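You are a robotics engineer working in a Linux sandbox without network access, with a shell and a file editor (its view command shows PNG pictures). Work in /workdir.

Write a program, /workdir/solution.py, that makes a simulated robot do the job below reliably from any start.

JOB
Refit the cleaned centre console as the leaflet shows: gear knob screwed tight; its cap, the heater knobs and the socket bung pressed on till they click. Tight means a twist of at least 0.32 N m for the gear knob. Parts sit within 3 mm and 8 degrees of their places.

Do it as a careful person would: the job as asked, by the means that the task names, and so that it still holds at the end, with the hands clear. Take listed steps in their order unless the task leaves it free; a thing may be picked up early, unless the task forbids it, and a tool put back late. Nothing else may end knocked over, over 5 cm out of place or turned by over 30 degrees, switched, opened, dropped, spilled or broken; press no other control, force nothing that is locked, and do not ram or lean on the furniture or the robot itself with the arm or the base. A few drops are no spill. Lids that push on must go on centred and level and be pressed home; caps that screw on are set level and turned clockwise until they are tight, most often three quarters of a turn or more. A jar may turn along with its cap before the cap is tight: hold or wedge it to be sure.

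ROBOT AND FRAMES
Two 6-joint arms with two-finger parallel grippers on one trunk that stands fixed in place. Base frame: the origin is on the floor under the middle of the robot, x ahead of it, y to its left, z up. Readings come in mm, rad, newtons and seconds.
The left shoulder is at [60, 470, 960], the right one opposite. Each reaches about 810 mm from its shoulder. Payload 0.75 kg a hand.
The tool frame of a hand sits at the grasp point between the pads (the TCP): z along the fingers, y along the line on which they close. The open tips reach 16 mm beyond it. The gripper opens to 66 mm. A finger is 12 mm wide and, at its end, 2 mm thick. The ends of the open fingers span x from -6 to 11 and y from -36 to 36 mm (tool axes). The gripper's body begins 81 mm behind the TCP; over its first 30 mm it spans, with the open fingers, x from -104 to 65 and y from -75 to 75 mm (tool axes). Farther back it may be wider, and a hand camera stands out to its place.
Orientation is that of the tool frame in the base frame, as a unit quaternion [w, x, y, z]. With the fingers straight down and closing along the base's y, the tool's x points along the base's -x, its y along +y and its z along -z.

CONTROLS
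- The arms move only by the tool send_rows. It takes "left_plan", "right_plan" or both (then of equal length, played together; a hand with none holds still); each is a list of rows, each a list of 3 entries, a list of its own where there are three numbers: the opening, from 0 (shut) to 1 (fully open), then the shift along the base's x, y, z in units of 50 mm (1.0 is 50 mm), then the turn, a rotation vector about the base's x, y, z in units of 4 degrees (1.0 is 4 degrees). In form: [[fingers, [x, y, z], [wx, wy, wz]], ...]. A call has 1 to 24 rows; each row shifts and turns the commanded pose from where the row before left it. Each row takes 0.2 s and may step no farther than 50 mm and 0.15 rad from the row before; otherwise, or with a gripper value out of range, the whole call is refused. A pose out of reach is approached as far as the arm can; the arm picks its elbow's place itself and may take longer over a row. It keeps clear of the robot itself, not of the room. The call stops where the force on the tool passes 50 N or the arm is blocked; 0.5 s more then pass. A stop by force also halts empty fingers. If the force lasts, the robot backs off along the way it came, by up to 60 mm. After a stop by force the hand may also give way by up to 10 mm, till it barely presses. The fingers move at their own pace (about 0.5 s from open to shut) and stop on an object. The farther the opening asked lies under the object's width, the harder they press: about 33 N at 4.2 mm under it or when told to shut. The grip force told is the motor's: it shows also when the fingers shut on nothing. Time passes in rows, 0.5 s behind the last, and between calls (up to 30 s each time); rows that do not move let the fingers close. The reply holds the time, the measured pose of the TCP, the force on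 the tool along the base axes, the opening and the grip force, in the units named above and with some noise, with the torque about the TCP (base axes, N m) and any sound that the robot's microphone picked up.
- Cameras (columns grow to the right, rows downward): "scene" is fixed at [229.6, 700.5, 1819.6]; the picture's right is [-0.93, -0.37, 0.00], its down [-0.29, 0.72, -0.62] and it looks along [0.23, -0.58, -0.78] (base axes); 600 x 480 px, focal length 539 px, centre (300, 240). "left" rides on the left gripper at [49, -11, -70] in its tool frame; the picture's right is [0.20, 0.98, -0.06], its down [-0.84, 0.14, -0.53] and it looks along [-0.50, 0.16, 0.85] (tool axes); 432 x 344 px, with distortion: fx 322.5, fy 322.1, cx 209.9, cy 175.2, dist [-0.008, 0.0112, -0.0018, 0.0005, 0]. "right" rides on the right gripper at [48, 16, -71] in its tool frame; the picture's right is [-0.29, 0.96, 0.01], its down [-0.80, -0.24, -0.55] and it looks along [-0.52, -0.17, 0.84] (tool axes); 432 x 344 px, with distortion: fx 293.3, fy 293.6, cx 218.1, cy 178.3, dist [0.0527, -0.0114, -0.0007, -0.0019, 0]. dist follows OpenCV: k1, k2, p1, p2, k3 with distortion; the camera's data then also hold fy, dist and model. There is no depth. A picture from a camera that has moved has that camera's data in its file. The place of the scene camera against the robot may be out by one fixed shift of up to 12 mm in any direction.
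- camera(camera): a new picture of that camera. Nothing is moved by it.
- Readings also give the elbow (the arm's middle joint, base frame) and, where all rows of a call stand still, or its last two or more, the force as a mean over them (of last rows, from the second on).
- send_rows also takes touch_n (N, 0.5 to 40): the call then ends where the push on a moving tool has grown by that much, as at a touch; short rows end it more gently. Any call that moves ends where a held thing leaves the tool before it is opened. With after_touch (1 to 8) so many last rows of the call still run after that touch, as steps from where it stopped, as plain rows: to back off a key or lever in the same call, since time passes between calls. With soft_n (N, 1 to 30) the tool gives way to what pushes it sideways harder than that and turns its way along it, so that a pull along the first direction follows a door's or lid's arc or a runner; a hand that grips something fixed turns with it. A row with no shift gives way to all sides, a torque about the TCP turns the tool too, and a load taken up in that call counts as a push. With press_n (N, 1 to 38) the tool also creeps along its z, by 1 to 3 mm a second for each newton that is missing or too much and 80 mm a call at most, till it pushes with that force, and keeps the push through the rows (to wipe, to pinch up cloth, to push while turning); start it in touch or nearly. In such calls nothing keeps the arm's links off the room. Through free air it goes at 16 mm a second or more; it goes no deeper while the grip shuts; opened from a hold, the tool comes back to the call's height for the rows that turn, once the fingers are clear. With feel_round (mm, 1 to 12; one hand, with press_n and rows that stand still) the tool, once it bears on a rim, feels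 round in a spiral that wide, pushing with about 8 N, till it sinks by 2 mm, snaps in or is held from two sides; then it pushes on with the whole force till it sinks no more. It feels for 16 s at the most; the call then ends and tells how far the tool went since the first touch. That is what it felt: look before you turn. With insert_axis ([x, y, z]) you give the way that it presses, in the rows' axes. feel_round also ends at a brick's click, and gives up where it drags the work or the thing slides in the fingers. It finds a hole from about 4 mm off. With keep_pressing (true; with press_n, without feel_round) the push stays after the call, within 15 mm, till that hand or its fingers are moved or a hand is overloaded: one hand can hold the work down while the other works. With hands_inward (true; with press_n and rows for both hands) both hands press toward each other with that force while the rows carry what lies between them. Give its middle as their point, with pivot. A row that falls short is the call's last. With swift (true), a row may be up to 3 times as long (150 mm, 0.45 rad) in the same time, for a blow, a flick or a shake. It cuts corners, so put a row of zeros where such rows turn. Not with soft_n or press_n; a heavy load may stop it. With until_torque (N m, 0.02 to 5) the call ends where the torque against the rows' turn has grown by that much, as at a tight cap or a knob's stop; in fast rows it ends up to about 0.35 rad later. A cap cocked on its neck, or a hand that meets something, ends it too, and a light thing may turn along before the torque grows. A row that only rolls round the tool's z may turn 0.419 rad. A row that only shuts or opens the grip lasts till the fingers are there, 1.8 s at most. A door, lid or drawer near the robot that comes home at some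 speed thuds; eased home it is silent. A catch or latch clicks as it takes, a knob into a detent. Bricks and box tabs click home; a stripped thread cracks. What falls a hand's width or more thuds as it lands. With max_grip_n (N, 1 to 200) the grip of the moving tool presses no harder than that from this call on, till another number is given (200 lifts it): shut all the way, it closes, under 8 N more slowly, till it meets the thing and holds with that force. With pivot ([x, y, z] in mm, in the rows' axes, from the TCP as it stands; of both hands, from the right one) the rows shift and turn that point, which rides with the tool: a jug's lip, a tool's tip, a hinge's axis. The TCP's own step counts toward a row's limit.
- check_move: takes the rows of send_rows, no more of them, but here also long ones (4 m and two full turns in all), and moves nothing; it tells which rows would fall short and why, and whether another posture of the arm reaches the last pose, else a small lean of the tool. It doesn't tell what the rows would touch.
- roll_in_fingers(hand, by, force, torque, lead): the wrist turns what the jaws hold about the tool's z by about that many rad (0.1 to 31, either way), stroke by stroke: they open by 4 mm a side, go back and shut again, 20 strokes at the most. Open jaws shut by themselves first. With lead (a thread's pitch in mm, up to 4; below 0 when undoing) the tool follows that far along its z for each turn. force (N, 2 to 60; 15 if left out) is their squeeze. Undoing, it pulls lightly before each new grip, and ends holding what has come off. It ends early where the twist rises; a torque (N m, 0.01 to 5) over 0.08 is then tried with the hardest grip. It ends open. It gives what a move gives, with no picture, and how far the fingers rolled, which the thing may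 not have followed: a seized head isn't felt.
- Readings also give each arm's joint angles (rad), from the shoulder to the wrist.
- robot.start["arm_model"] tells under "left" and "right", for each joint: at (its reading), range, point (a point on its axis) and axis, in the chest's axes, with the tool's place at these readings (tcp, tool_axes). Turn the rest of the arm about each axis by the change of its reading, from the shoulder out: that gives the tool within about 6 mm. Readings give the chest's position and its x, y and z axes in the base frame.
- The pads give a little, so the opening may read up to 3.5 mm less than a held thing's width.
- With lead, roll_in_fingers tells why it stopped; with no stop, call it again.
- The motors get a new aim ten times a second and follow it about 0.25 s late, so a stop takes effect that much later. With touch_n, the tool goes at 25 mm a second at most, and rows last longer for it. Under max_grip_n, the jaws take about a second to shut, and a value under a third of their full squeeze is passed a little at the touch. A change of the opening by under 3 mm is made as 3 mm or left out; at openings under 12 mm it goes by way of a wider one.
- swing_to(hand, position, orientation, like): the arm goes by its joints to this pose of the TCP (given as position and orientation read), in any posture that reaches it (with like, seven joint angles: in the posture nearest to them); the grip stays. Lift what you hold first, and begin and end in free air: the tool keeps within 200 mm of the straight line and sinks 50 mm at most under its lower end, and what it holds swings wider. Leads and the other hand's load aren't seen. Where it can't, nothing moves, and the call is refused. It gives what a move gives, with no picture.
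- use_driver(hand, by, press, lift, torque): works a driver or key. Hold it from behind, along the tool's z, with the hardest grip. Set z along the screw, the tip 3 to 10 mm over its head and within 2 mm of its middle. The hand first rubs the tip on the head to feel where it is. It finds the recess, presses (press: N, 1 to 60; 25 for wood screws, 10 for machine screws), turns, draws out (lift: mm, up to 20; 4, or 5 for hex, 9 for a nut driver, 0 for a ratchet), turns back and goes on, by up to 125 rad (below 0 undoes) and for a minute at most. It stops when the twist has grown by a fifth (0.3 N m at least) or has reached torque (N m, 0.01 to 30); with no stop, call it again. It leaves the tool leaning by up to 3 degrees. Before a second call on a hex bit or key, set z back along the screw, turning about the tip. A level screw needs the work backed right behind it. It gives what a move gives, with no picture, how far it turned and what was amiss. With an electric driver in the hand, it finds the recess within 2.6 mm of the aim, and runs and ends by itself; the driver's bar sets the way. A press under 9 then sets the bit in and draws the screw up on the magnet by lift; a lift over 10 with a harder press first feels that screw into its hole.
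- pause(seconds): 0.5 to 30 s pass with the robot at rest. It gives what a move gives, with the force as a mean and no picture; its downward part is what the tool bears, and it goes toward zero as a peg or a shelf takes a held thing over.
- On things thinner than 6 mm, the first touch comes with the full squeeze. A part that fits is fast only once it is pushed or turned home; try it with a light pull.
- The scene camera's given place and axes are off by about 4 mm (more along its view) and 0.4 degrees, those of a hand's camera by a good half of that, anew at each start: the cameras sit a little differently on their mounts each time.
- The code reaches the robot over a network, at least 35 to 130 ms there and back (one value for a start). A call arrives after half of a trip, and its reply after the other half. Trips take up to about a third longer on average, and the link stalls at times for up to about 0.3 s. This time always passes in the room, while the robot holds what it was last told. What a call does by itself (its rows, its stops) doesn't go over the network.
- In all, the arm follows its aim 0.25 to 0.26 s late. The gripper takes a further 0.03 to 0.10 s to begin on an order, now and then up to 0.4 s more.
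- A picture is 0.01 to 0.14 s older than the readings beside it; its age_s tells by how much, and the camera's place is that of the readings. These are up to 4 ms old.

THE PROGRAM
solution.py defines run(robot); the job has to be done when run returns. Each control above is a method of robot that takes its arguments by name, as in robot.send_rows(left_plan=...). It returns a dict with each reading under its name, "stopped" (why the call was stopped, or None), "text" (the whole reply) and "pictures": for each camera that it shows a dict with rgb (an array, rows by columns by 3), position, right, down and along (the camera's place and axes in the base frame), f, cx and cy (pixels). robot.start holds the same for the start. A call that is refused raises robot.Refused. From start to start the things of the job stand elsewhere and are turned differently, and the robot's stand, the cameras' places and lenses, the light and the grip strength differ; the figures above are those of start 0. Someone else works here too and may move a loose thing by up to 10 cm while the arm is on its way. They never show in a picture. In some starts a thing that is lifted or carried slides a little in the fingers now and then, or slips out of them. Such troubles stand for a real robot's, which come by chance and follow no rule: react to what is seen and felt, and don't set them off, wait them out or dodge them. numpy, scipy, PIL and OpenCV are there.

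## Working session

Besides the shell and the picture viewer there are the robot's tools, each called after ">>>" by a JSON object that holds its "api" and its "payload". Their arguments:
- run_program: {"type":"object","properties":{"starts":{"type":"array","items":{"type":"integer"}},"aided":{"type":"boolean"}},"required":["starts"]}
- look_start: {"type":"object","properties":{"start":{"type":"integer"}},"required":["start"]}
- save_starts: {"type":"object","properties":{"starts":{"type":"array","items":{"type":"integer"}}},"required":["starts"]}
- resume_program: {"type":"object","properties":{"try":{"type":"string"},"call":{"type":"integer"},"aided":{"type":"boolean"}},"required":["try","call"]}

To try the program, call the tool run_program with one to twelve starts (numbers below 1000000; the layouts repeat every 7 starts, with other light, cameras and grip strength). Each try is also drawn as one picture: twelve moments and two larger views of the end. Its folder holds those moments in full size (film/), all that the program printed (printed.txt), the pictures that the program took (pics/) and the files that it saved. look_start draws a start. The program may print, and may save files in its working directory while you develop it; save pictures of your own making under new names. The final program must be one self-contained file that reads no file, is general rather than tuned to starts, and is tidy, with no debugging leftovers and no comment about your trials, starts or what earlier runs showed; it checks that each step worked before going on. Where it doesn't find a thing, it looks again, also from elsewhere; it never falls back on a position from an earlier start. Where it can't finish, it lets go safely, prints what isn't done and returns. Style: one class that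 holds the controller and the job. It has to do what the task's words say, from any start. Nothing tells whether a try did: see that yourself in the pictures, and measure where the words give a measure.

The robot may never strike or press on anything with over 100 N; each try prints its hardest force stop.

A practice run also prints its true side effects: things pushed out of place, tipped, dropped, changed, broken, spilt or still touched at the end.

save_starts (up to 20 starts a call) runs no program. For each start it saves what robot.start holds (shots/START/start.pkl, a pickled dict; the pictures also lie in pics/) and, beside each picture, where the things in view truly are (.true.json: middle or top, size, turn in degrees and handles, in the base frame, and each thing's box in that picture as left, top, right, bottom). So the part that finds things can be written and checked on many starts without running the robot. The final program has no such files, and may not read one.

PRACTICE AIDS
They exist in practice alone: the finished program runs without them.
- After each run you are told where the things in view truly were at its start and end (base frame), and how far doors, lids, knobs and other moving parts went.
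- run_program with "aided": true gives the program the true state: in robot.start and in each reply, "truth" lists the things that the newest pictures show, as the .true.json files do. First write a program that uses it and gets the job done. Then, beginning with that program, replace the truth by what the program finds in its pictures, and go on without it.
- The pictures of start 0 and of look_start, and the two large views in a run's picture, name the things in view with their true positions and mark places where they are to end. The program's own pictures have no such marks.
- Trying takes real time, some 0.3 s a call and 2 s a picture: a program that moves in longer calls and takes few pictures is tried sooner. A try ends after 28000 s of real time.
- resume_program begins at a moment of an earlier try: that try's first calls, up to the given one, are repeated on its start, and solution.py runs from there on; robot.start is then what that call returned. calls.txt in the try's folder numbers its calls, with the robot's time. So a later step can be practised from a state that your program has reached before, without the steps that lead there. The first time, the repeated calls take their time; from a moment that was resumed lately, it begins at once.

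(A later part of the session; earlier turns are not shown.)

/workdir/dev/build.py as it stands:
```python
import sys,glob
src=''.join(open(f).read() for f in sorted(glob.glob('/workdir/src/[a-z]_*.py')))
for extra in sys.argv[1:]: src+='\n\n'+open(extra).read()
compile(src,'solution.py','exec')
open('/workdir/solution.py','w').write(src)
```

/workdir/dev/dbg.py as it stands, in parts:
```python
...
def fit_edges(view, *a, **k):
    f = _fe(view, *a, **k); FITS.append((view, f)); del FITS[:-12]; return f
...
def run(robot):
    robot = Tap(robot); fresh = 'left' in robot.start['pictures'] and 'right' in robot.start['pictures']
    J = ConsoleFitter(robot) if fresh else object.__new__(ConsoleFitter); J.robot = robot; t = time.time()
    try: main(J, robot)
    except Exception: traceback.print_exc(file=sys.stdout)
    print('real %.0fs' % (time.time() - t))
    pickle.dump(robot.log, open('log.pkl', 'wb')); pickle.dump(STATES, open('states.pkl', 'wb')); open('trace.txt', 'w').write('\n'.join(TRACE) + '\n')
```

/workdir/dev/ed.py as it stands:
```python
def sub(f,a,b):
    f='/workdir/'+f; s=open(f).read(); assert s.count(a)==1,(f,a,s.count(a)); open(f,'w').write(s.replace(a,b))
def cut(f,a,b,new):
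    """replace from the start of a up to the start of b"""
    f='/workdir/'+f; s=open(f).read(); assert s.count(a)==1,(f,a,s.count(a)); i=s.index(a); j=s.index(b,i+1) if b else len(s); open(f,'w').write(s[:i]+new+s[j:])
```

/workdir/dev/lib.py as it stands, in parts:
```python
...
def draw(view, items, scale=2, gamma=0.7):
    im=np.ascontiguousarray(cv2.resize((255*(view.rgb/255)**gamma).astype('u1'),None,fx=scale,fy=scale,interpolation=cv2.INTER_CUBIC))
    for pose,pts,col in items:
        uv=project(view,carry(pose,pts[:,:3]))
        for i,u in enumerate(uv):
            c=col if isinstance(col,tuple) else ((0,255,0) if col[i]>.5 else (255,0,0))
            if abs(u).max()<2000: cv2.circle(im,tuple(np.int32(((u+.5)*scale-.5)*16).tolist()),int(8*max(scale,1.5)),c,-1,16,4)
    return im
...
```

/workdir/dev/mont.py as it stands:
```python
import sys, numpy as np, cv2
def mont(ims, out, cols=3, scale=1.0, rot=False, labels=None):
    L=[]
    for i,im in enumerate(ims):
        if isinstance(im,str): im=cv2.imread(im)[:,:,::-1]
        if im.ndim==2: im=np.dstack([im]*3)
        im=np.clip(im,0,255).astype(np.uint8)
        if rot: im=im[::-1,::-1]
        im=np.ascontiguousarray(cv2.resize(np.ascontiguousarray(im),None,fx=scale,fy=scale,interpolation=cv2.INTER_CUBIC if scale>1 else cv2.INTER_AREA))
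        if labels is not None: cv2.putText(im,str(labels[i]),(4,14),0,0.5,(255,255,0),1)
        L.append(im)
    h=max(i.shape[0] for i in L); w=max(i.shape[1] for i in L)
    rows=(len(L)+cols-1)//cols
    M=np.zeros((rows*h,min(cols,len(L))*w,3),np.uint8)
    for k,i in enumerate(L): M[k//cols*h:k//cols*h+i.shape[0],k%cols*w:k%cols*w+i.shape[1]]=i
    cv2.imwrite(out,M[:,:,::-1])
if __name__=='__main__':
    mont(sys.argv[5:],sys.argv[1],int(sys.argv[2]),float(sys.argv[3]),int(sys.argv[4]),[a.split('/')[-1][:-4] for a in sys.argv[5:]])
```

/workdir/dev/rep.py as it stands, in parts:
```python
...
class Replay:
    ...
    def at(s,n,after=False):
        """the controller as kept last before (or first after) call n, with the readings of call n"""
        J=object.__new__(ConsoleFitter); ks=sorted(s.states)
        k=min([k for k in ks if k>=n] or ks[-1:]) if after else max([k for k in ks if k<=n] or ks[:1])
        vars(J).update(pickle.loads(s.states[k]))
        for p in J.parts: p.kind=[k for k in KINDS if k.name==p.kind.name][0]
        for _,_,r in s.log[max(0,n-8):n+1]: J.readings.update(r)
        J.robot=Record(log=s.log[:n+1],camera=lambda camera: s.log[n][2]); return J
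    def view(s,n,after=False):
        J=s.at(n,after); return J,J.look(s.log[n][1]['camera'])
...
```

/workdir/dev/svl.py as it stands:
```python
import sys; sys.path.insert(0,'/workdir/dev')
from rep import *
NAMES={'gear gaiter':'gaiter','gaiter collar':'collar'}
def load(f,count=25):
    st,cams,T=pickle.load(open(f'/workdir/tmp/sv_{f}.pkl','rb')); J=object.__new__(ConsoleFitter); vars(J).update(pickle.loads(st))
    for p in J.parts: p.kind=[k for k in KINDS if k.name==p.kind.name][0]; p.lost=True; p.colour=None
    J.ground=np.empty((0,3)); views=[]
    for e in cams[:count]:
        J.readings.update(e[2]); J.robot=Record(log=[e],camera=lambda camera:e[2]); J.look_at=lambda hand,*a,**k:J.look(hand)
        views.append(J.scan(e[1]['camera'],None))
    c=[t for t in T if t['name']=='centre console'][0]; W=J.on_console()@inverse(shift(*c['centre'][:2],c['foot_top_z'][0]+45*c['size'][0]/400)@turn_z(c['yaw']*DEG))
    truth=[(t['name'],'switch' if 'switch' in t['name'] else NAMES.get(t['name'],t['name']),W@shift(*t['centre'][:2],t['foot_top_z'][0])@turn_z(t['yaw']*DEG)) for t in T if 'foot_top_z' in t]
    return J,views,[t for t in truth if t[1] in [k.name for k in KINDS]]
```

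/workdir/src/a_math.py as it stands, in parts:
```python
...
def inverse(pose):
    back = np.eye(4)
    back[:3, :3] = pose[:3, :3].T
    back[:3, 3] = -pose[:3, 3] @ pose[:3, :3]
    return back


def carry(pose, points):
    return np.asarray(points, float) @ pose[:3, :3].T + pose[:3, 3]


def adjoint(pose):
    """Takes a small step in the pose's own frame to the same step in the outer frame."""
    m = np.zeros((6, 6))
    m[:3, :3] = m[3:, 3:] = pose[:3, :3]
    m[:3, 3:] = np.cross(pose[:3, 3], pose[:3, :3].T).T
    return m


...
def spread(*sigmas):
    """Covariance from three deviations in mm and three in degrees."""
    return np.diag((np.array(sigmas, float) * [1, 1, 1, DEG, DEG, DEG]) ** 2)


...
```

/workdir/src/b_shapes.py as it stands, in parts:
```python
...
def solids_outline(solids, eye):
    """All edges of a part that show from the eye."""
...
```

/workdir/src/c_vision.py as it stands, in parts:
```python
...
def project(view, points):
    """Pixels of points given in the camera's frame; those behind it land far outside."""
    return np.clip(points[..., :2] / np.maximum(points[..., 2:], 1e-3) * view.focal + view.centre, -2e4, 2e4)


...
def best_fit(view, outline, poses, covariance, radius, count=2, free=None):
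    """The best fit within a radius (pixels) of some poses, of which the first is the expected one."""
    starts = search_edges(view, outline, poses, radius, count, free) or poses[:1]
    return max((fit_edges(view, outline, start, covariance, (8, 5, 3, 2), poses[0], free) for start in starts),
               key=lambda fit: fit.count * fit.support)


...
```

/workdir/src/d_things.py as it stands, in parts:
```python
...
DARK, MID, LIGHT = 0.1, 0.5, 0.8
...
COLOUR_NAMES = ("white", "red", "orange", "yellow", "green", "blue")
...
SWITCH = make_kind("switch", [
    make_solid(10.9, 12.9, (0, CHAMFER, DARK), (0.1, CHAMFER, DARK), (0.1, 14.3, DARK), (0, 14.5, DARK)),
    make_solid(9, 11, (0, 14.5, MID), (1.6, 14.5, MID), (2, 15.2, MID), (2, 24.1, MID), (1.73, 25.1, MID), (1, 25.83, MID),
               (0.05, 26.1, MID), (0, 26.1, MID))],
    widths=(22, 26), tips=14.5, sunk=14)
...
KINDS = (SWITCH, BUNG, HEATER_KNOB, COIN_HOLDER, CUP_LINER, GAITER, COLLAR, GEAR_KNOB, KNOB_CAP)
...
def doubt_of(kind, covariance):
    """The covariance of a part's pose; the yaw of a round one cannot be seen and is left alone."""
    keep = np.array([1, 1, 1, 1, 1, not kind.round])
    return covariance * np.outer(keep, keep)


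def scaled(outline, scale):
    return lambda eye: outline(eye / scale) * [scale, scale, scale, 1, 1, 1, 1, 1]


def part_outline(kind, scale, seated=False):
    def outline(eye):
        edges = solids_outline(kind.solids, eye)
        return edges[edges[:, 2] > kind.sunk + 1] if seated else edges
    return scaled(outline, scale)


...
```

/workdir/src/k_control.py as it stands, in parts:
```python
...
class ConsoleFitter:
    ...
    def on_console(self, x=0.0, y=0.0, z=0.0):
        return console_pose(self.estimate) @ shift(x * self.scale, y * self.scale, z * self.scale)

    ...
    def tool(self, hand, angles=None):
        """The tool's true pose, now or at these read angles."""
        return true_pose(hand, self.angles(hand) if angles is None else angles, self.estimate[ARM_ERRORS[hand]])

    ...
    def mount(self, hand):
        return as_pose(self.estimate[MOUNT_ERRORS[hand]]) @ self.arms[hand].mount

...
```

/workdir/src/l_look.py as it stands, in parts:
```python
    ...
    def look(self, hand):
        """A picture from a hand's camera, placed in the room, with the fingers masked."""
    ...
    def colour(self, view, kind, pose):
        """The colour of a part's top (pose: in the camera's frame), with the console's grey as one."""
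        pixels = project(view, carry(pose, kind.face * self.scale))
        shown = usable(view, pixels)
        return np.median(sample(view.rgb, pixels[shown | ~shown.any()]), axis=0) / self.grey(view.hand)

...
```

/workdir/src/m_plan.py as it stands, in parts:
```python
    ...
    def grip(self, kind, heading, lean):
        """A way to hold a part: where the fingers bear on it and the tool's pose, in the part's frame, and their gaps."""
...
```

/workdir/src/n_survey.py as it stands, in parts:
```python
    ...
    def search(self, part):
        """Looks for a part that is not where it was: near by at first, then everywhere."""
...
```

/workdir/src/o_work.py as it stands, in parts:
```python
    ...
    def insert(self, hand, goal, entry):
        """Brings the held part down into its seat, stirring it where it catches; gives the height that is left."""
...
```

View /workdir/tmp/m.png

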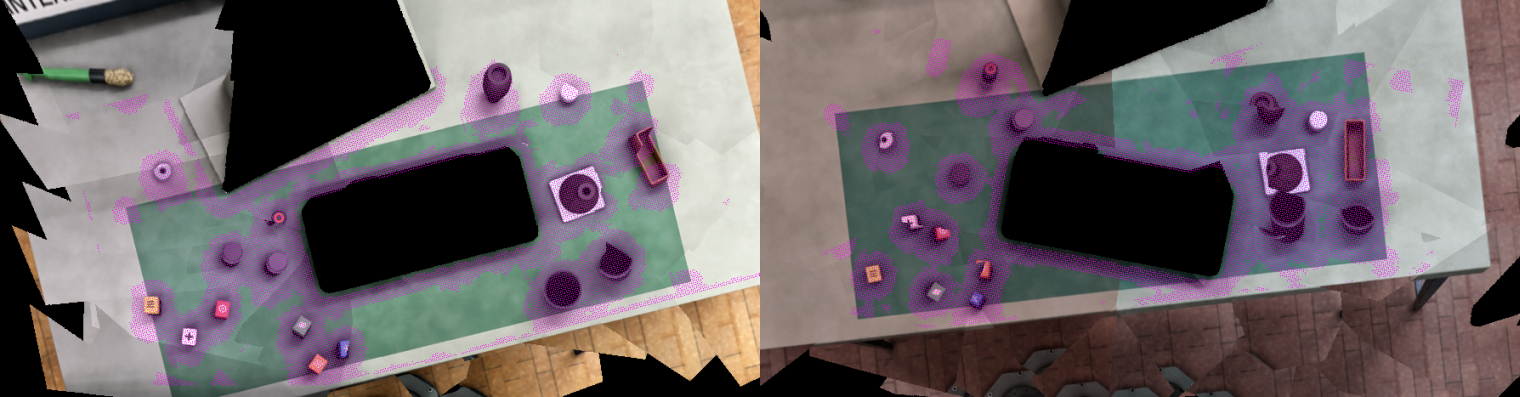

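```bash
cd /workdir && cat > tmp/cases.py <<'E'
"""keeps every measure / hold / inspect view of tries, with the pose found"""
import sys; sys.path.insert(0,'dev')
from rep import *
for f in sys.argv[1:]:
    R=Replay(f); out=[]; name=None; idx=-1; screw=False
    for l in R.trace:
        w=l.split()
        if w and w[0]=='PART': name=' '.join(w[1:-3]); J0=R.at(int(w[-3])); idx=[i for i,p in enumerate(J0.parts) if p.name==name and not p.fitted][0]; screw=False
        if w and w[0]=='screw': screw=True
        if w and w[0] in('measure','hold','inspect'):
            n=int(w[1]); tag=w[0][0]
            if screw and tag=='m' and n%5: continue
            k=n if tag=='m' else n-1
            if k not in R.states: continue
            rep={a:b for e in R.log[n-4:n+1] for a,b in e[2].items()}
            out.append(dict(run=f,n=n,tag='s' if screw and tag=='m' else tag,name=name,idx=idx,state=R.states[k],rep=rep,hand=R.log[n][1]['camera'],line=l))
    pickle.dump(out,open(f'tmp/cs_{f}.pkl','wb')); print(f,len(out))
E
python tmp/cases.py 020_start0 020_start1 023_start1 023_start3 023_start4 023_start6 023_start7
cat >> dev/svl.py <<'E'
def cases(want,tags='mhis'):
    for f in sorted(glob.glob('/workdir/tmp/cs_*.pkl')):
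        for c in pickle.load(open(f,'rb')):
            if want in c['name'] and c['tag'] in tags:
                c=Record(**c); J=object.__new__(ConsoleFitter); vars(J).update(pickle.loads(c.state))
                for p in J.parts: p.kind=[k for k in KINDS if k.name==p.kind.name][0]
                J.readings.update(c.rep); J.robot=Record(log=[(0,0,c.rep)]*(c.n+1),camera=lambda camera,c=c:c.rep)
                c.J,c.part,c.view=J,J.parts[c.idx],J.look(c.hand); a=J.arms[c.hand]; kind=c.part.kind
                if c.tag=='h':
                    turn=adjoint(inverse(a.hold)@inverse(a.grip.pose)@a.grip.contact); c.exp,c.cov=inverse(J.mount(c.hand))@a.hold,turn@spread(1,.5,1,.5,1.5,1)@turn.T
                elif c.tag=='i': c.exp,c.cov=inverse(c.view.pose)@J.on_console(*c.part.seat),spread(1.5,1.5,1.5,.7,.7,1.5)
                else: c.exp,c.cov=inverse(c.view.pose)@c.part.pose,spread(8,8,1,.4,.4,6) if c.tag=='m' else spread(2.5,2.5,2,.4,.4,0)
                c.cov=doubt_of(kind,c.cov); c.outline=part_outline(kind,J.scale,c.tag=='i'); c.state=None
                yield c
E
cat > tmp/col.py <<'E'
import sys; sys.path.insert(0,'dev')
from svl import *
from collections import defaultdict
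D=defaultdict(list); E=defaultdict(list)
for c in cases('','mi'):
    f=best_fit(c.view,c.outline,[c.exp],c.cov,30)
    if f.support<.65: continue
    col=c.J.colour(c.view,c.part.kind,f.pose)
    def hs(col):
        r,g,b=col; return '%d/%d'%(np.degrees(np.arctan2(3**.5*(g-b),2*r-g-b)),100*(1-col.min()/col.max()))
    if c.part.kind is SWITCH:
        if not D[c.name,c.run]: D[c.name,c.run].append('S'+hs(c.part.colour))
        D[c.name,c.run].append(c.hand[0]+hs(col))
    else: E[c.name].append(int(100*col.mean()))
for nm in COLOUR_NAMES: print(nm,' | '.join(' '.join(v[:4]) for k,v in D.items() if nm in k[0]))
print(dict(E))
E
python tmp/col.py
```

```text
020_start0 79
020_start1 88
023_start1 35
023_start3 37
023_start4 36
023_start6 91
023_start7 16
white S-14/6 l-8/9 r9/3 r10/3 | S-26/2 l-44/2 r-68/2 r-59/2 | S-46/2 l-30/2 r-71/2 r-62/2 | S-123/8 l-124/8 r-6/6 r-11/7 | S-105/4 l-108/3 r-93/2 r-58/1 | S-147/3 l-140/2 r-137/3 r-150/3 | S-124/7 l-106/9 r-131/14
red S4/60 l3/52 l3/40 | S0/63 l-1/54 l-3/44 | S-1/53 l0/53 l-3/46 | S-7/54 l-6/53 r0/69 r0/59 | S4/49 l5/67 l4/57 | S-9/57 l-9/68 l-9/69 | S4/56 l3/56 l2/46
orange S36/50 l31/38 l32/40 r47/51 | S27/65 r20/53 r22/46 | S26/57 r20/55 r23/44 | S28/66 l26/45 l26/46 l26/46 | S21/58 l16/60 r17/62 r16/58
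yellow S52/34 l51/37 l38/21 | S54/47 l52/45 l52/32 | S54/50 l53/43 l50/33 | S60/42 l60/37 r52/63 r52/62 | S54/54 l54/54 r51/49 r52/62 | S49/52 l48/53 r45/31 r46/54 | S55/47 l55/42 l55/26
green S138/28 l138/27 r137/40 r137/32 | S128/32 r124/46 r124/47 | S131/29 r125/45 r123/48 | S127/46 l126/37 r134/32 r130/40 | S135/36 l137/34 l136/31 l134/35 | S125/38 l123/39 l122/36
blue S-148/49 l-146/31 l-144/31 | S-150/47 r-150/47 r-150/54 | S-151/64 r-148/47 r-149/56 | S-153/66 l-150/61 r-145/64 r-142/60 | S-140/64 l-139/43 l-138/53 | S-150/61 l-149/64 l-147/66 | S-141/39 l-140/40 l-139/37
{'socket bung': [78, 60, 67, 63, 65, 73, 39, 38, 38, 40, 38, 37, 40, 37], 'heater knob': [53, 55, 49, 61, 55, 62, 61, 62, 23, 64, 29, 36, 34, 28, 34, 35], 'cup liner': [42, 34, 43, 45, 35, 38, 34, 38, 36, 26, 23, 14, 28, 26], 'coin holder': [76, 36, 62, 62, 60, 49], 'gaiter': [39, 38, 44, 36, 30, 33], 'collar': [127, 114, 114, 118, 119, 112], 'gear knob': [48, 56, 49, 31, 24, 56], 'knob cap': [127, 122, 121, 126, 130, 131, 136, 133]}
```

```bash
cd /workdir && cat >> dev/svl.py <<'E'
def crop(v,f,size=300):
    u=project(v,carry(f.pose,f.edges[:,:3])); c=(u.max(0)+u.min(0))/2; z=min(size/((u.max(0)-u.min(0)).max()+24),5)
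    im=np.pad(draw(v,[(f.pose,f.edges,f.on_edge)],z,.6),((size,size),(size,size),(0,0))); c=(c*z).astype(int)+size//2
    return im[c[1]:c[1]+size,c[0]:c[0]+size]
E
sed -i 's/int(8\*max(scale,1.5))/14/' dev/lib.py
cat > tmp/show.py <<'E'
import sys; sys.path.insert(0,'dev')
from svl import *
ims=[];L=[]
for nm in sys.argv[2:]:
  C=list(cases(nm))
  for c in C[::max(1,round(len(C)/int(sys.argv[1])))][:int(sys.argv[1])]:
    f=best_fit(c.view,c.outline,[c.exp],c.cov,30 if c.tag=='m' else 6); ims.append(crop(c.view,f,300)); L.append('%s %s%d %.2f'%(c.run[2]+c.run[9:],c.tag,c.n,f.support))
mont(ims,'tmp/m.png',5,1,True,L)
E
python tmp/show.py 10 coin
```

```text
(no output)
```

View /workdir/tmp/m.png

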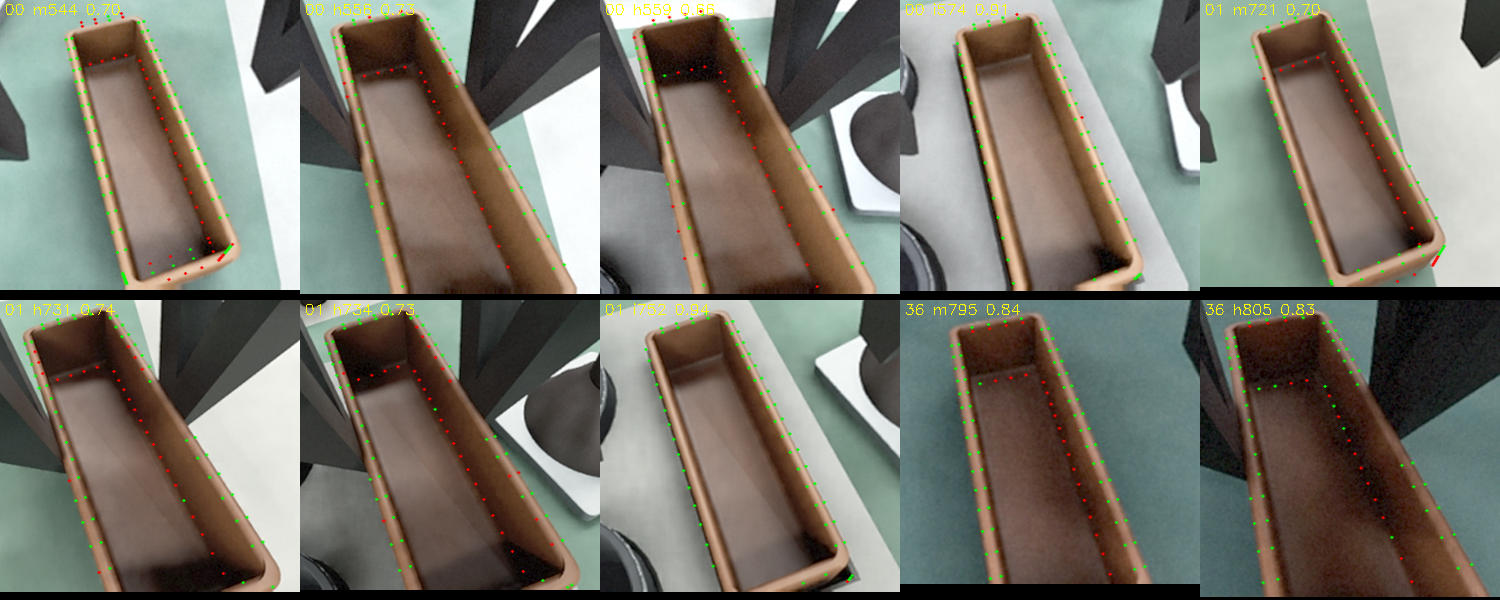

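```bash
cd /workdir && cat > tmp/opt.py <<'E'
import sys; sys.path.insert(0,'dev')
from svl import *
np.set_printoptions(precision=2)
M=make_solid
def coin(p):
    hx,hy,r,top,c,w,fl,cb=p
    return [M(hx-r,hy-r,(0,0,.3),(r-cb,0,.3),(r,cb,.3),(r,top-c,.3),(r-c,top,.45),(max(r-w,.05),top,.3),(max(r-w,.05),fl,.3),(0,fl,.3))]
def liner(p):
    r,b0,b1,c,top,ri,fl,cb,rb=p
    return [M(0,0,(0,0,DARK),(r-cb,0,DARK),(r,cb,DARK),(rb,b0,LIGHT),(rb,b1,DARK),(rb-c,top,DARK),(ri,top,DARK),(ri,fl+1.5,DARK),(ri-.5,fl+.5,DARK),(ri-1.5,fl,DARK),(0,fl,DARK))]
def collar(p):
    r,top,c,cb,ri=p
    return [M(0,0,(ri,0,MID),(r-cb,0,MID),(r,cb,MID),(r,top-c,LIGHT),(r-c,top,LIGHT),(ri,top,DARK),(ri,0,DARK))]
def cap(p):
    rs,z,r,c,top,cb,cs=p
    return [M(0,0,(0,0,MID),(rs-cs,0,MID),(rs,cs,MID),(rs,z,MID),(r-cb,z,MID),(r,z+cb,MID),(r,top-c,LIGHT),(r-c*.8,top,LIGHT),(0,top,LIGHT))]
def knob(p):
    r0,z1,r2,z2,r3,z3,r4,z4,r5,z5,r6,top,ri,fl,cb=p
    return [M(0,0,(0,0,DARK),(r0-cb,0,DARK),(r0,cb,DARK),(r0,z1,DARK),(r2,z2,DARK),(r3,z3,DARK),(r4,z4,DARK),(r5,z5,DARK),(r6,top,DARK),(ri,top,DARK),(ri,fl,DARK),(0,fl,DARK))]
def heater(p):
    r,cb,b0,b1,rt,top,rb=p
    return [M(0,0,(0,0,DARK),(r-cb,0,DARK),(r,cb,DARK),(rb,b0,LIGHT),(rb,b1,DARK),(rt,top,DARK),(0,top,DARK))]
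def bung(p):
    rs,cs,z,r,c,top,a,b=p
    return [M(0,0,(0,0,MID),(rs-cs,0,MID),(rs,cs,MID),(rs,z,DARK),(r,z,DARK),(r,top-c,DARK),(r-c,top,DARK),(a,top,MID),(b,top,DARK),(0,top,DARK))]
def gaiter(p):
    r,h,r0,r1,z1,r2,z2,r3,z3,top,ri=p
    return [M(39,35,(0,0,MID),(r,0,MID),(r,h,LIGHT),(0,h,LIGHT)),M(0,0,(0,h,DARK),(r0,h,DARK),(r1,z1,DARK),(r2,z2,DARK),(r3,z3,DARK),(r3,top,DARK),(ri,top,DARK),(ri,10,DARK),(0,10,DARK))]
ALL={'coin':(coin,[17,50,3.5,28,.7,2.6,3,1]),'liner':(liner,[29,43.8,46.7,.4,48,26,3.5,.8,29]),'collar':(collar,[15,9.9,.6,.6,5.5]),'cap':(cap,[10.8,5.8,15.5,1.6,15,.5,.5]),
 'gear knob':(knob,[12.6,10,19.3,17.2,21.8,24.9,22,34.1,20.7,40.1,16.1,46,11.3,39.3,.4]),'heater':(heater,[16.8,.6,14.8,18.1,15.5,20,17]),'bung':(bung,[9.5,.6,15.4,12,2,30,7.6,4.9]),
 'gaiter':(gaiter,[2.9,8.5,34.8,30,18.9,20.5,32.6,12.8,40.9,54,5.8])}
for nm in sys.argv[1:]:
    make,p=ALL[nm]; p=np.array(p,float); C=[]
    for c in cases(nm):
        f=best_fit(c.view,c.outline,[c.exp],c.cov,30 if c.tag=='m' else 6)
        if f.support>.55 and f.strain<5 and 'tilt 0' in c.line+'tilt 0'*(c.tag=='h' or 'tilt' not in c.line): c.start=f.pose; c.view.slopes={}; C.append(c)
    C=C[::1+len(C)//24]
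    def score(p):
        so=make(p); tot=[]
        for c in C:
            def ol(eye): e=solids_outline(so,eye); return e[e[:,2]>c.part.kind.sunk+1] if c.tag=='i' else e
            f=fit_edges(c.view,scaled(ol,c.J.scale),c.start,c.cov,(4,2),c.exp)
            tot.append((np.average(f.on_edge*np.exp(-.5*(f.miss/.8)**2),weights=f.edges[:,7])-.004*f.strain**2,f.support))
        return np.mean(tot,0)
    p0=p.copy(); b=score(p); print(nm,len(C),b,end=' -> ')
    for step in (.8,.4,.2,.1):
        for i in range(len(p)):
            for s in (step,-step):
                while True:
                    q=p.copy(); q[i]+=s
                    if q[i]<.05 or abs(q[i]-p0[i])>3: break
                    v=score(q)
                    if v[0]>b[0]+.001: p,b=q,v
                    else: break
    print(p,b,flush=True)
E
export OMP_NUM_THREADS=1 OPENBLAS_NUM_THREADS=1; python tmp/opt.py coin liner collar cap > tmp/o1.txt 2>&1 & python tmp/opt.py "gear knob" heater bung gaiter; wait; cat tmp/o1.txt
```

```text
gear knob 14 [0.56 0.69] -> [12.8  8.6 19.6 18.3 21.9 25.5 22.  35.7 20.7 39.3 16.1 46.  11.3 39.3  0.4] [0.63 0.73]
heater 15 [0.74 0.87] -> [16.8  1.2 14.6 18.2 14.7 20.  17.1] [0.8  0.91]
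bung 23 [0.77 0.87] -> [10.   0.9 15.1 12.3  2.3 30.   7.6  4.9] [0.82 0.9 ]
gaiter 12 [0.7  0.81] -> [ 2.7  8.4 34.8 29.2 18.5 20.5 32.  12.8 40.5 54.   5.6] [0.78 0.86]
coin 12 [0.63 0.76] -> [17.  50.   4.9 29.2  0.7  2.6  0.6  0.2] [0.69 0.81]
liner 13 [0.62 0.73] -> [29.  44.2 47.3  1.2 47.4 26.1  5.9  1.6 29. ] [0.71 0.81]
collar 12 [0.58 0.75] -> [15.   9.5  0.1  1.1  5.3] [0.7  0.81]
cap 14 [0.72 0.82] -> [10.   5.5 15.5  1.7 15.1  0.5  2.9] [0.84 0.9 ]
```

```bash
cd /workdir && awk '/PART white/,0' runs/023_start7/trace.txt | cut -c1-150; awk '/PART socket/,/PART heater/' runs/023_start6/trace.txt | grep -E "press|sink|!|inspect" | cut -c1-170; grep "hold 690" runs/023_start6/trace.txt
```

```text
PART white switch 183 clock 320.4
  route 183 left lean 0 cost 0.3 entry 0.0 [390.  40. 741.] 1.9s
    measure 185 True [-0.1  0.3  0.2  0.   0.1 -0.3] 0.93 0.69 0.56 seen 1.00 TRUE-est [ 1.5  0.6 -0.7] tilt 0
    creep 195 True 9 -1.9 [0.2 0.3 0. ]
    hold 198 True [-0.1  0.1 -0.1 -0.   0.1  0. ] 0.99 0.99 0.99 seen 0.60 gap 27.0/27.0 TRUE-est [2.1 1.5 0.1] tilt 1
    hold 201 True [ 0.   0.  -0.  -0.1  0.1 -0. ] 0.99 0.99 0.99 seen 0.60 gap 27.0/27.0 TRUE-est [ 0.5  2.1 -0.8] tilt 0
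    console 201 False [0. 0. 0.] sup 1.00 n 14 
    creep 204 True 3 0.3 [ 0.2 -0.3  0. ]
    sink 207 3 left 0.8 [ 0.8 -0.8] [ 4. -4. 13.]
    insert 207 left 0.8
  route 211 right lean 24 cost 2.7 entry 15.1 [ 599.3 -106.   774.4] 0.0s
    measure 216 False [0. 0. 0. 0. 0. 0.] 0.80 0.80 0.54 seen 0.80 TRUE-est [-1.3 -5.1 -0.2] tilt 90
  SEARCH 216 [390.  40. 741.]
    cand 1 switch 2957 0.62 0.52 0.49
    cand 5 switch 6095 0.71 0.50 0.50
    cand 28 switch 12449 0.68 0.55 0.49
    cand 55 switch 10558 0.69 0.54 0.53
  found 342 [ 793.8 -356.8  740.9] tilt 0
    sink 384 6 left 5.4 [ 0.7 -0.2] [-4.  4. 13.]
    press 399 dz -4.6 [-4.  5. 37.]
    inspect 404 1.9 [1.5 1.4 1.9] lean 4 0.28 0.91 0.91 0.91 0.91 seen 1.00 
    sink 414 3 left 6.6 [ 1.2 -0.5] [-6.  5. 12.]
    press 424 dz -0.0 [-1.  2. 38.]
    inspect 428 3.0 [0.1 0.6 3. ] lean 5 0.28 0.93 0.93 0.93 0.93 seen 1.00 
    sink 439 4 left 6.6 [ 2.3 -1.1] [-5.  5. 12.]
    press 448 dz 0.0 [-0.  1. 36.]
    inspect 452 3.7 [-0.4  0.   3.7] lean 5 0.29 0.94 0.94 0.94 0.94 seen 1.00 
    sink 477 4 left 9.9 [ 0.3 -0.4] [-0.  2. 12.]
    sink 479 1 left 6.0 [ 0.4 -0.6] [-7.  7. 11.]
    press 493 dz -5.5 [ 5. -2. 39.]
    inspect 498 2.1 [0.9 0.3 2.1] lean 3 0.29 0.92 0.92 0.92 0.92 seen 1.00 
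    sink 510 2 left 6.5 [ 2.1 -1.1] [-2.  1.  6.]
    press 520 dz 0.1 [-6.  5. 35.]
    inspect 524 3.4 [0.3 0.  3.4] lean 4 0.32 0.93 0.93 0.93 0.93 seen 1.00 
    sink 535 3 left 6.5 [ 1.7 -1.1] [-5.  4. 10.]
    press 545 dz -0.1 [ 2. -1. 35.]
      ! 546 stopped in row 2 (left hand): the force on the tool passed its limit at 50 N (the readings are from after the stop); the commanded pose is now the measured on
    inspect 549 -0.1 [-0.1 -0.  -0.1] lean 0 0.93 0.94 0.94 0.94 0.94 seen 1.00 
    hold 690 False [ 0.  0.  0. -0.  0.  0.] 0.77 0.79 0.55 seen 0.72 gap 30.2/35.5 TRUE-est [-1.8  1.   1. ] tilt 0
```

```bash
cd /workdir && cat >> dev/rep.py <<'E'
def steps(f,a,b,h,name=None):
    R=f if isinstance(f,Replay) else Replay(f); J=R.at(a)
    for n in range(a,b+1):
        k,kw,r=R.log[n]; J.readings.update(r)
        if k=='camera':
            print(n,'cam',[(np.round(t['centre'],1).tolist(),t['tilt']) for t in r.get('truth',[]) if t['name']==name]); continue
        p=kw.get(h+'_plan')
        if p: print(n,len(p),'%.0f'%(66*p[-1][0]),np.sum([x[1] for x in p],0)*50,carry(J.tool(h),[3,0,12]),np.round(r[h+'_force']),r[h+'_finger_gap'],r.get('heard',''))
E
cat > tmp/t.py <<'E'
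import sys; sys.path.insert(0,'dev')
from rep import *
R=Replay('023_start7'); steps(R,201,211,'left','white switch'); del R
R=Replay('023_start6'); steps(R,542,547,'left','socket bung'); print(R.log[546][2]['text'][:420]); steps(R,686,690,'right','cup liner')
E
python tmp/t.py; python dev/mont.py tmp/m.png 3 .8 0 runs/023_start7/o0216m.jpg runs/023_start6/o0452i.jpg runs/023_start6/o0690h.jpg
```

```text
201 cam [([390.0, 40.0, 768.0], 0)]
202 1 0 [ 0.  0. -6.] [390.18  39.93 767.09] [ 1. -1.  3.] 27.0 
203 1 0 [ 0.    0.   -3.45] [390.    39.84 763.69] [ 2. -1.  3.] 27.0 
204 1 0 [ 0.   0.  -1.5] [389.98  39.74 761.6 ] [ 1. -0.  3.] 27.0 
205 1 0 [ 0.   0.  -3.5] [390.2   39.74 759.7 ] [1. 1. 7.] 27.0 
206 1 0 [-0.22  0.14 -3.5 ] [390.3   39.52 759.7 ] [ 4. -3. 10.] 27.0 
207 1 0 [-0.27  0.27 -3.51] [390.52  39.32 759.69] [ 4. -4. 13.] 27.0 
208 1 0 [ 1.06 -0.36  7.98] [390.52  39.39 759.79] [ 1. -1.  6.] 27.0 
209 3 41 [0. 0. 0.] [390.07  37.51 760.68] [ 3. -5.  1.] 41.1 
210 4 41 [ 8.76 -1.45 60.38] [389.27  39.56 799.05] [-1. -0. -5.] 41.1 
211 3 66 [-16.95   4.23   3.26] [380.29  44.78 807.32] [ 10. -12.  -3.] 66.0 
542 2 0 [-2.22  1.86 -5.08] [484.78 111.09 793.9 ] [-4.  4. 26.] 0.0 
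543 2 0 [-2.29  1.88 -5.02] [484.78 111.09 794.  ] [-0.  1. 29.] 0.0 
544 2 0 [-2.3   1.91 -4.9 ] [484.88 111.09 793.8 ] [ 7. -6. 35.] 0.0 
545 2 0 [-2.35  1.96 -5.16] [484.88 111.09 793.8 ] [ 2. -1. 35.] 0.0 
546 2 0 [ 23.36 -20.46  55.11] [483.2  111.74 789.84] [-2.  2.  0.] 0.0 snap
547 5 0 [-3.67 -1.04 60.14] [480.34 114.21 838.05] [ 2. -1. -5.] 0.0 
clock: 703.3
left_position: [484.9, 116.5, 800.9]
left_orientation: [0.045, 0.32, 0.946, -0.023]
left_force: [-1.9, 1.9, 0.3]
left_ft_torque: [-0.02, -0.13, 0.06]
left_finger_gap: 0.0
left_grip_force: 23.8
left_joint angles: [0.689, 0.815, 0.0, 1.178, 0.014, 1.051, 0.03]
left_elbow: [259.8, 305.1, 1123.0]
right_position: [311.2, -566.6, 1031.4]
right_orientation: [0.01, 0.013, 0.999, -0.027]
right_force: [1.0, 0.3, 0
686 1 20 [-0.86 -0.25 -0.01] [ 408.   -235.54  766.98] [3. 1. 1.] 19.9 
687 1 20 [-0.86 -0.25 -0.  ] [ 406.19 -235.59  766.96] [1. 0. 0.] 19.9 
688 3 53 [0. 0. 0.] [ 404.82 -236.13  767.03] [-2. -0.  2.] 30.2 
689 3 53 [ 5.48  3.84 32.24] [ 405.18 -234.99  787.29] [-1. -1. -6.] 30.2 
690 cam [([409.0, -238.0, 773.0], 0), ([479.0, -333.0, 753.0], 0)]
```

View /workdir/tmp/m.png

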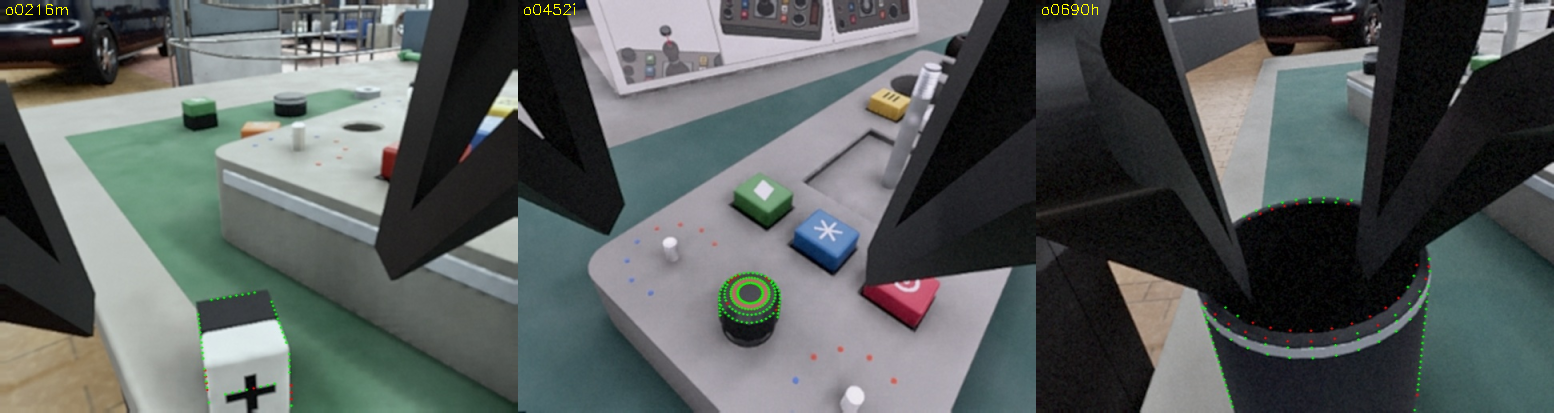

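```bash
cd /workdir && cat > tmp/t.py <<'E'
import pickle
L=pickle.load(open('runs/023_start7/log.pkl','rb'))
open('dev/x9.py','w').write('''
ROWS=%r
def main(J, robot):
    for kw in ROWS:
        robot.send_rows(**kw); r = robot.camera(camera='left')
        print([(t['centre'], t['tilt'], t['yaw']) for t in r['truth'] if t['name'] == 'white switch'])
''' % [e[1] for e in L[205:214] if e[0]=='send_rows'])
E
python tmp/t.py; python dev/build.py dev/dbg.py dev/x9.py
```

```text
(no output)
```

>>> {"api": "resume_program", "payload": {"try": "023_start7", "call": 204, "aided": true}}

```text
start 7: the program ran to its end; ended at 361 s after 18 calls; force stops 0; side effects: none; picture: runs/024_start7/film.png
truly, at the start (base frame, mm): centre console middle [547.0, -70.0, 805.0], turned -80.0 degrees; red switch middle [545.0, 271.0, 755.0], turned -105.0 degrees; blue switch middle [446.0, 196.0, 755.0], turned -82.0 degrees; yellow switch middle [451.0, 373.0, 755.0], turned -102.0 degrees; orange switch middle [515.0, 212.0, 755.0], turned -132.0 degrees; green switch middle [519.0, 332.0, 755.0], turned -91.0 degrees; white switch middle [487.0, 259.0, 755.0], turned -85.0 degrees; cup liner middle [488.0, -359.0, 767.0], turned -78.0 degrees; cup liner middle [411.0, -478.0, 767.0], turned -82.0 degrees; coin holder middle [538.0, -497.0, 757.0], turned -74.0 degrees; gear gaiter middle [605.0, -371.0, 771.0], turned -100.0 degrees; gaiter collar middle [746.0, 319.0, 747.0], turned -89.0 degrees; gear knob middle [731.0, -341.0, 766.0], turned -93.0 degrees; knob cap middle [705.0, -502.0, 749.0], turned -100.0 degrees; heater knob middle [642.0, 216.0, 752.0], turned -97.0 degrees; heater knob middle [620.0, 314.0, 752.0], turned -83.0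 degrees
truly, at the end (base frame, mm): centre console middle [547.0, -70.0, 805.0], turned -80.0 degrees; red switch middle [482.0, 42.0, 789.0], turned -80.0 degrees; blue switch middle [527.0, 50.0, 789.0], turned -80.0 degrees; yellow switch middle [572.0, 57.0, 789.0], turned -80.0 degrees; orange switch middle [515.0, 212.0, 755.0], turned -132.0 degrees; green switch middle [519.0, 332.0, 755.0], turned -91.0 degrees; cup liner middle [488.0, -359.0, 767.0], turned -78.0 degrees; cup liner middle [411.0, -478.0, 767.0], turned -82.0 degrees; coin holder middle [538.0, -497.0, 757.0], turned -74.0 degrees; gear gaiter middle [605.0, -371.0, 771.0], turned -100.0 degrees; gaiter collar middle [746.0, 319.0, 747.0], turned -89.0 degrees; gear knob middle [731.0, -341.0, 766.0], turned -93.0 degrees; knob cap middle [705.0, -502.0, 749.0], turned -100.0 degrees; heater knob middle [642.0, 216.0, 752.0], turned -97.0 degrees; heater knob middle [620.0, 314.0, 752.0], turned -83.0 degrees; socket bung middle [733.0, 230.0, 758.0], turned -56.0 degrees
[([391.0, 40.0, 756.0], 0, -20.0)]
[([391.0, 39.0, 756.0], 0, -20.0)]
[([391.0, 39.0, 756.0], 1, -20.0)]
[([391.0, 39.0, 756.0], 1, -20.0)]
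[([393.0, 44.0, 756.0], 1, -20.0)]
[([389.0, 36.0, 755.0], 90, -20.0)]
[([389.0, 36.0, 755.0], 90, -20.0)]
[([389.0, 36.0, 755.0], 90, -20.0)]
[([389.0, 36.0, 755.0], 90, -20.0)]
real 12s
```

```bash
cd /workdir && python dev/mont.py tmp/m.png 3 1.1 1 $(ls runs/024_start7/pics/*left.png | tail -6 | head -3)
```

```text
(no output)
```

View /workdir/tmp/m.png

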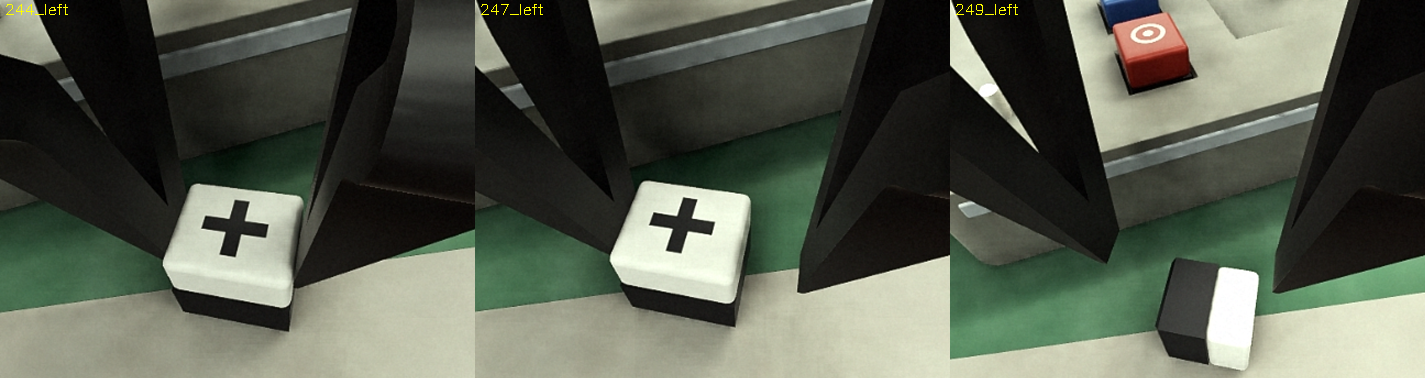

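```bash
cd /workdir && cat > tmp/e.py <<'E'
import sys; sys.path.insert(0,'dev')
from ed import *
cut('tmp/opt.py','def coin','def liner','''def coin(p):
    hx,hy,r,top,c,w,fl,ci=p; i=max(r-w,1.3)
    return [M(hx-r,hy-r,(0,0,.3),(r-.2,0,.3),(r,top-c,.3),(r-c*.3,top-c*.3,.3),(r-c,top,.55),(i+ci,top,.3),(i+ci*.3,top-ci*.3,.3),(i,top-ci,.3),(i,fl+1.2,.3),(i-.4,fl+.4,.3),(i-1.2,fl,.3),(0,fl,.3))]
''')
sub('tmp/opt.py','[17,50,3.5,28,.7,2.6,3,1]','[17,50,4.5,28,1.2,2.8,3,.8]')
E
python tmp/e.py; python dev/build.py dev/dbg.py; python tmp/opt.py coin; grep -h -A12 "PART coin" runs/02[03]_start*/trace.txt | grep -E "measure|hold|insp" | cut -c1-150
```

```text
coin 12 [0.45 0.62] -> [17.2 50.2  5.1 29.8  2.1  2.8  3.   0.8] [0.7  0.83]
PART coin holder 542 clock 744.2
    measure 544 True [ 0.6  3.8 -0.5 -0.   0.1  0. ] 0.73 0.70 0.59 seen 0.84 TRUE-est [-5.6  0.3  2.1] tilt 0
    hold 556 True [-0.  -0.2  0.2 -0.   0.3  0.1] 0.71 0.68 0.70 seen 0.77 gap 35.0/35.6 TRUE-est [-5.2  0.3  1.4] tilt 0
    hold 559 True [-0.  -0.   0.   0.   0.1 -0. ] 0.67 0.75 0.72 seen 0.75 gap 35.0/35.6 TRUE-est [-4.4  0.3  1.7] tilt 1
    inspect 574 -1.7 [-0.6 -0.4 -1.7] lean 0 0.82 0.71 0.87 0.83 0.67 seen 0.90 TRUE-est [-1.2 -1.3  2.2] tilt 0
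PART coin holder 719 clock 927.7
    measure 721 True [-0.7  0.4 -0.1  0.   0.  -0.1] 0.70 0.62 0.66 seen 0.88 TRUE-est [-3.4 -0.7  0.2] tilt 0
    hold 731 True [ 0.  -0.1  0.3 -0.  -0.2 -0.2] 0.74 0.74 0.72 seen 0.59 gap 32.0/32.4 TRUE-est [-3.9 -0.1  0.3] tilt 0
    hold 734 True [-0.1 -0.   0.1  0.   0.  -0.1] 0.73 0.73 0.65 seen 0.59 gap 32.0/32.4 TRUE-est [-1.2  0.7  0.3] tilt 0
    inspect 752 -1.2 [ 0.   1.6 -1.2] lean 0 0.78 0.78 0.96 0.96 0.82 seen 0.93 TRUE-est [-1.6  0.3  0.9] tilt 0
PART coin holder 793 clock 973.6
    measure 795 True [-0.4  0.7 -0.8 -0.   0.  -0.2] 0.84 0.84 0.86 seen 0.66 TRUE-est [-5.4 -0.   1.3] tilt 0
    hold 805 True [-0.1 -0.2 -0.1  0.   0.4  0.1] 0.82 0.84 0.43 seen 0.53 gap 30.2/30.7 TRUE-est [-5.8 -0.4  1.6] tilt 0
    hold 808 True [ 0.   0.1  0.3 -0.  -0.3  0.1] 0.77 0.77 0.76 seen 0.54 gap 30.2/30.7 TRUE-est [-4.4 -1.1  1.2] tilt 0
    inspect 826 -1.1 [-0.1 -0.1 -1.1] lean 0 0.91 0.92 0.82 0.81 0.92 seen 0.75 TRUE-est [-1.3  0.1  1. ] tilt 0
```

```bash
cd /workdir && cat > tmp/t.py <<'E'
import pickle,numpy as np
for f in ('023_start7','023_start6'):
    T=pickle.load(open(f'tmp/sv_{f}.pkl','rb'))[2]; k=[t for t in T if t['name']=='centre console'][0]['size'][0]/400
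    print({t['name'][-8:]:(np.round(np.array(t['size'])/k,1).tolist()) for t in T if 'switch' not in t['name']})
E
python tmp/t.py; cat > tmp/t.py <<'E'
import re,glob,numpy as np,collections
D=collections.defaultdict(list)
for f in glob.glob('runs/02[03]_*/trace.txt'):
    for l in open(f):
        w=l.split()
        if w and w[0]=='PART': nm=w[-4] if w[-4]!='knob' else w[1]
        m=re.search(r'TRUE-est \[(.*)\] tilt 0',l)
        if m: D[nm,w[0]].append([float(x) for x in m[1].split()])
for nm in dict.fromkeys(k[0] for k in D): print(nm,*[(t[0],len(D[nm,t]),np.median(D[nm,t],0).round(1).tolist()) for t in ('measure','hold','inspect') if D.get((nm,t))])
E
python tmp/t.py
```

```text
{' console': [400.0, 160.2, 117.6], 'up liner': [58.3, 58.3, 48.1], 'n holder': [34.3, 100.0, 27.8], 'r gaiter': [84.3, 75.9, 53.7], 'r collar': [29.6, 29.6, 10.2], 'ear knob': [43.5, 43.5, 46.3], 'knob cap': [30.6, 30.6, 14.8], 'ter knob': [34.3, 34.3, 20.4]}
{' console': [400.0, 159.8, 118.0], 'up liner': [57.9, 57.9, 48.3], 'n holder': [34.3, 99.7, 27.9], 'r gaiter': [83.6, 76.1, 53.6], 'r collar': [30.0, 30.0, 9.7], 'ear knob': [44.0, 44.0, 46.1], 'knob cap': [31.1, 31.1, 15.0], 'ter knob': [34.3, 34.3, 20.4]}
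switch ('m', 67, [-0.6, -0.3, -0.3]) ('h', 76, [-0.1, -0.2, -0.3]) ('i', 36, [-0.1, -0.0, -0.3])
heater ('m', 7, [2.8, -0.5, -0.7]) ('h', 9, [1.6, 0.2, -0.4]) ('i', 9, [0.7, 0.3, 0.3])
liner ('m', 7, [-2.7, 1.4, 0.2]) ('h', 10, [-1.4, 0.8, 0.4]) ('i', 3, [-0.2, 0.2, 0.4])
holder ('m', 3, [-5.4, 0.0, 1.3]) ('h', 5, [-4.4, -0.1, 1.2]) ('i', 3, [-1.3, 0.1, 1.0])
gaiter ('m', 3, [-1.6, 0.5, 0.5]) ('h', 6, [0.2, 0.6, 0.6]) ('i', 3, [1.3, 0.4, 0.7])
collar ('m', 3, [3.7, 0.7, 0.9]) ('h', 3, [5.1, 0.5, 0.7]) ('i', 3, [0.2, 0.1, 0.3])
gear ('m', 69, [1.0, 0.4, -0.4]) ('h', 2, [-0.7, -0.2, -0.1]) ('i', 3, [0.1, 0.4, 0.3])
cap ('m', 3, [-2.6, 0.4, -0.4]) ('h', 2, [-1.0, -0.4, -0.6]) ('i', 5, [0.0, 0.0, -0.1])
```

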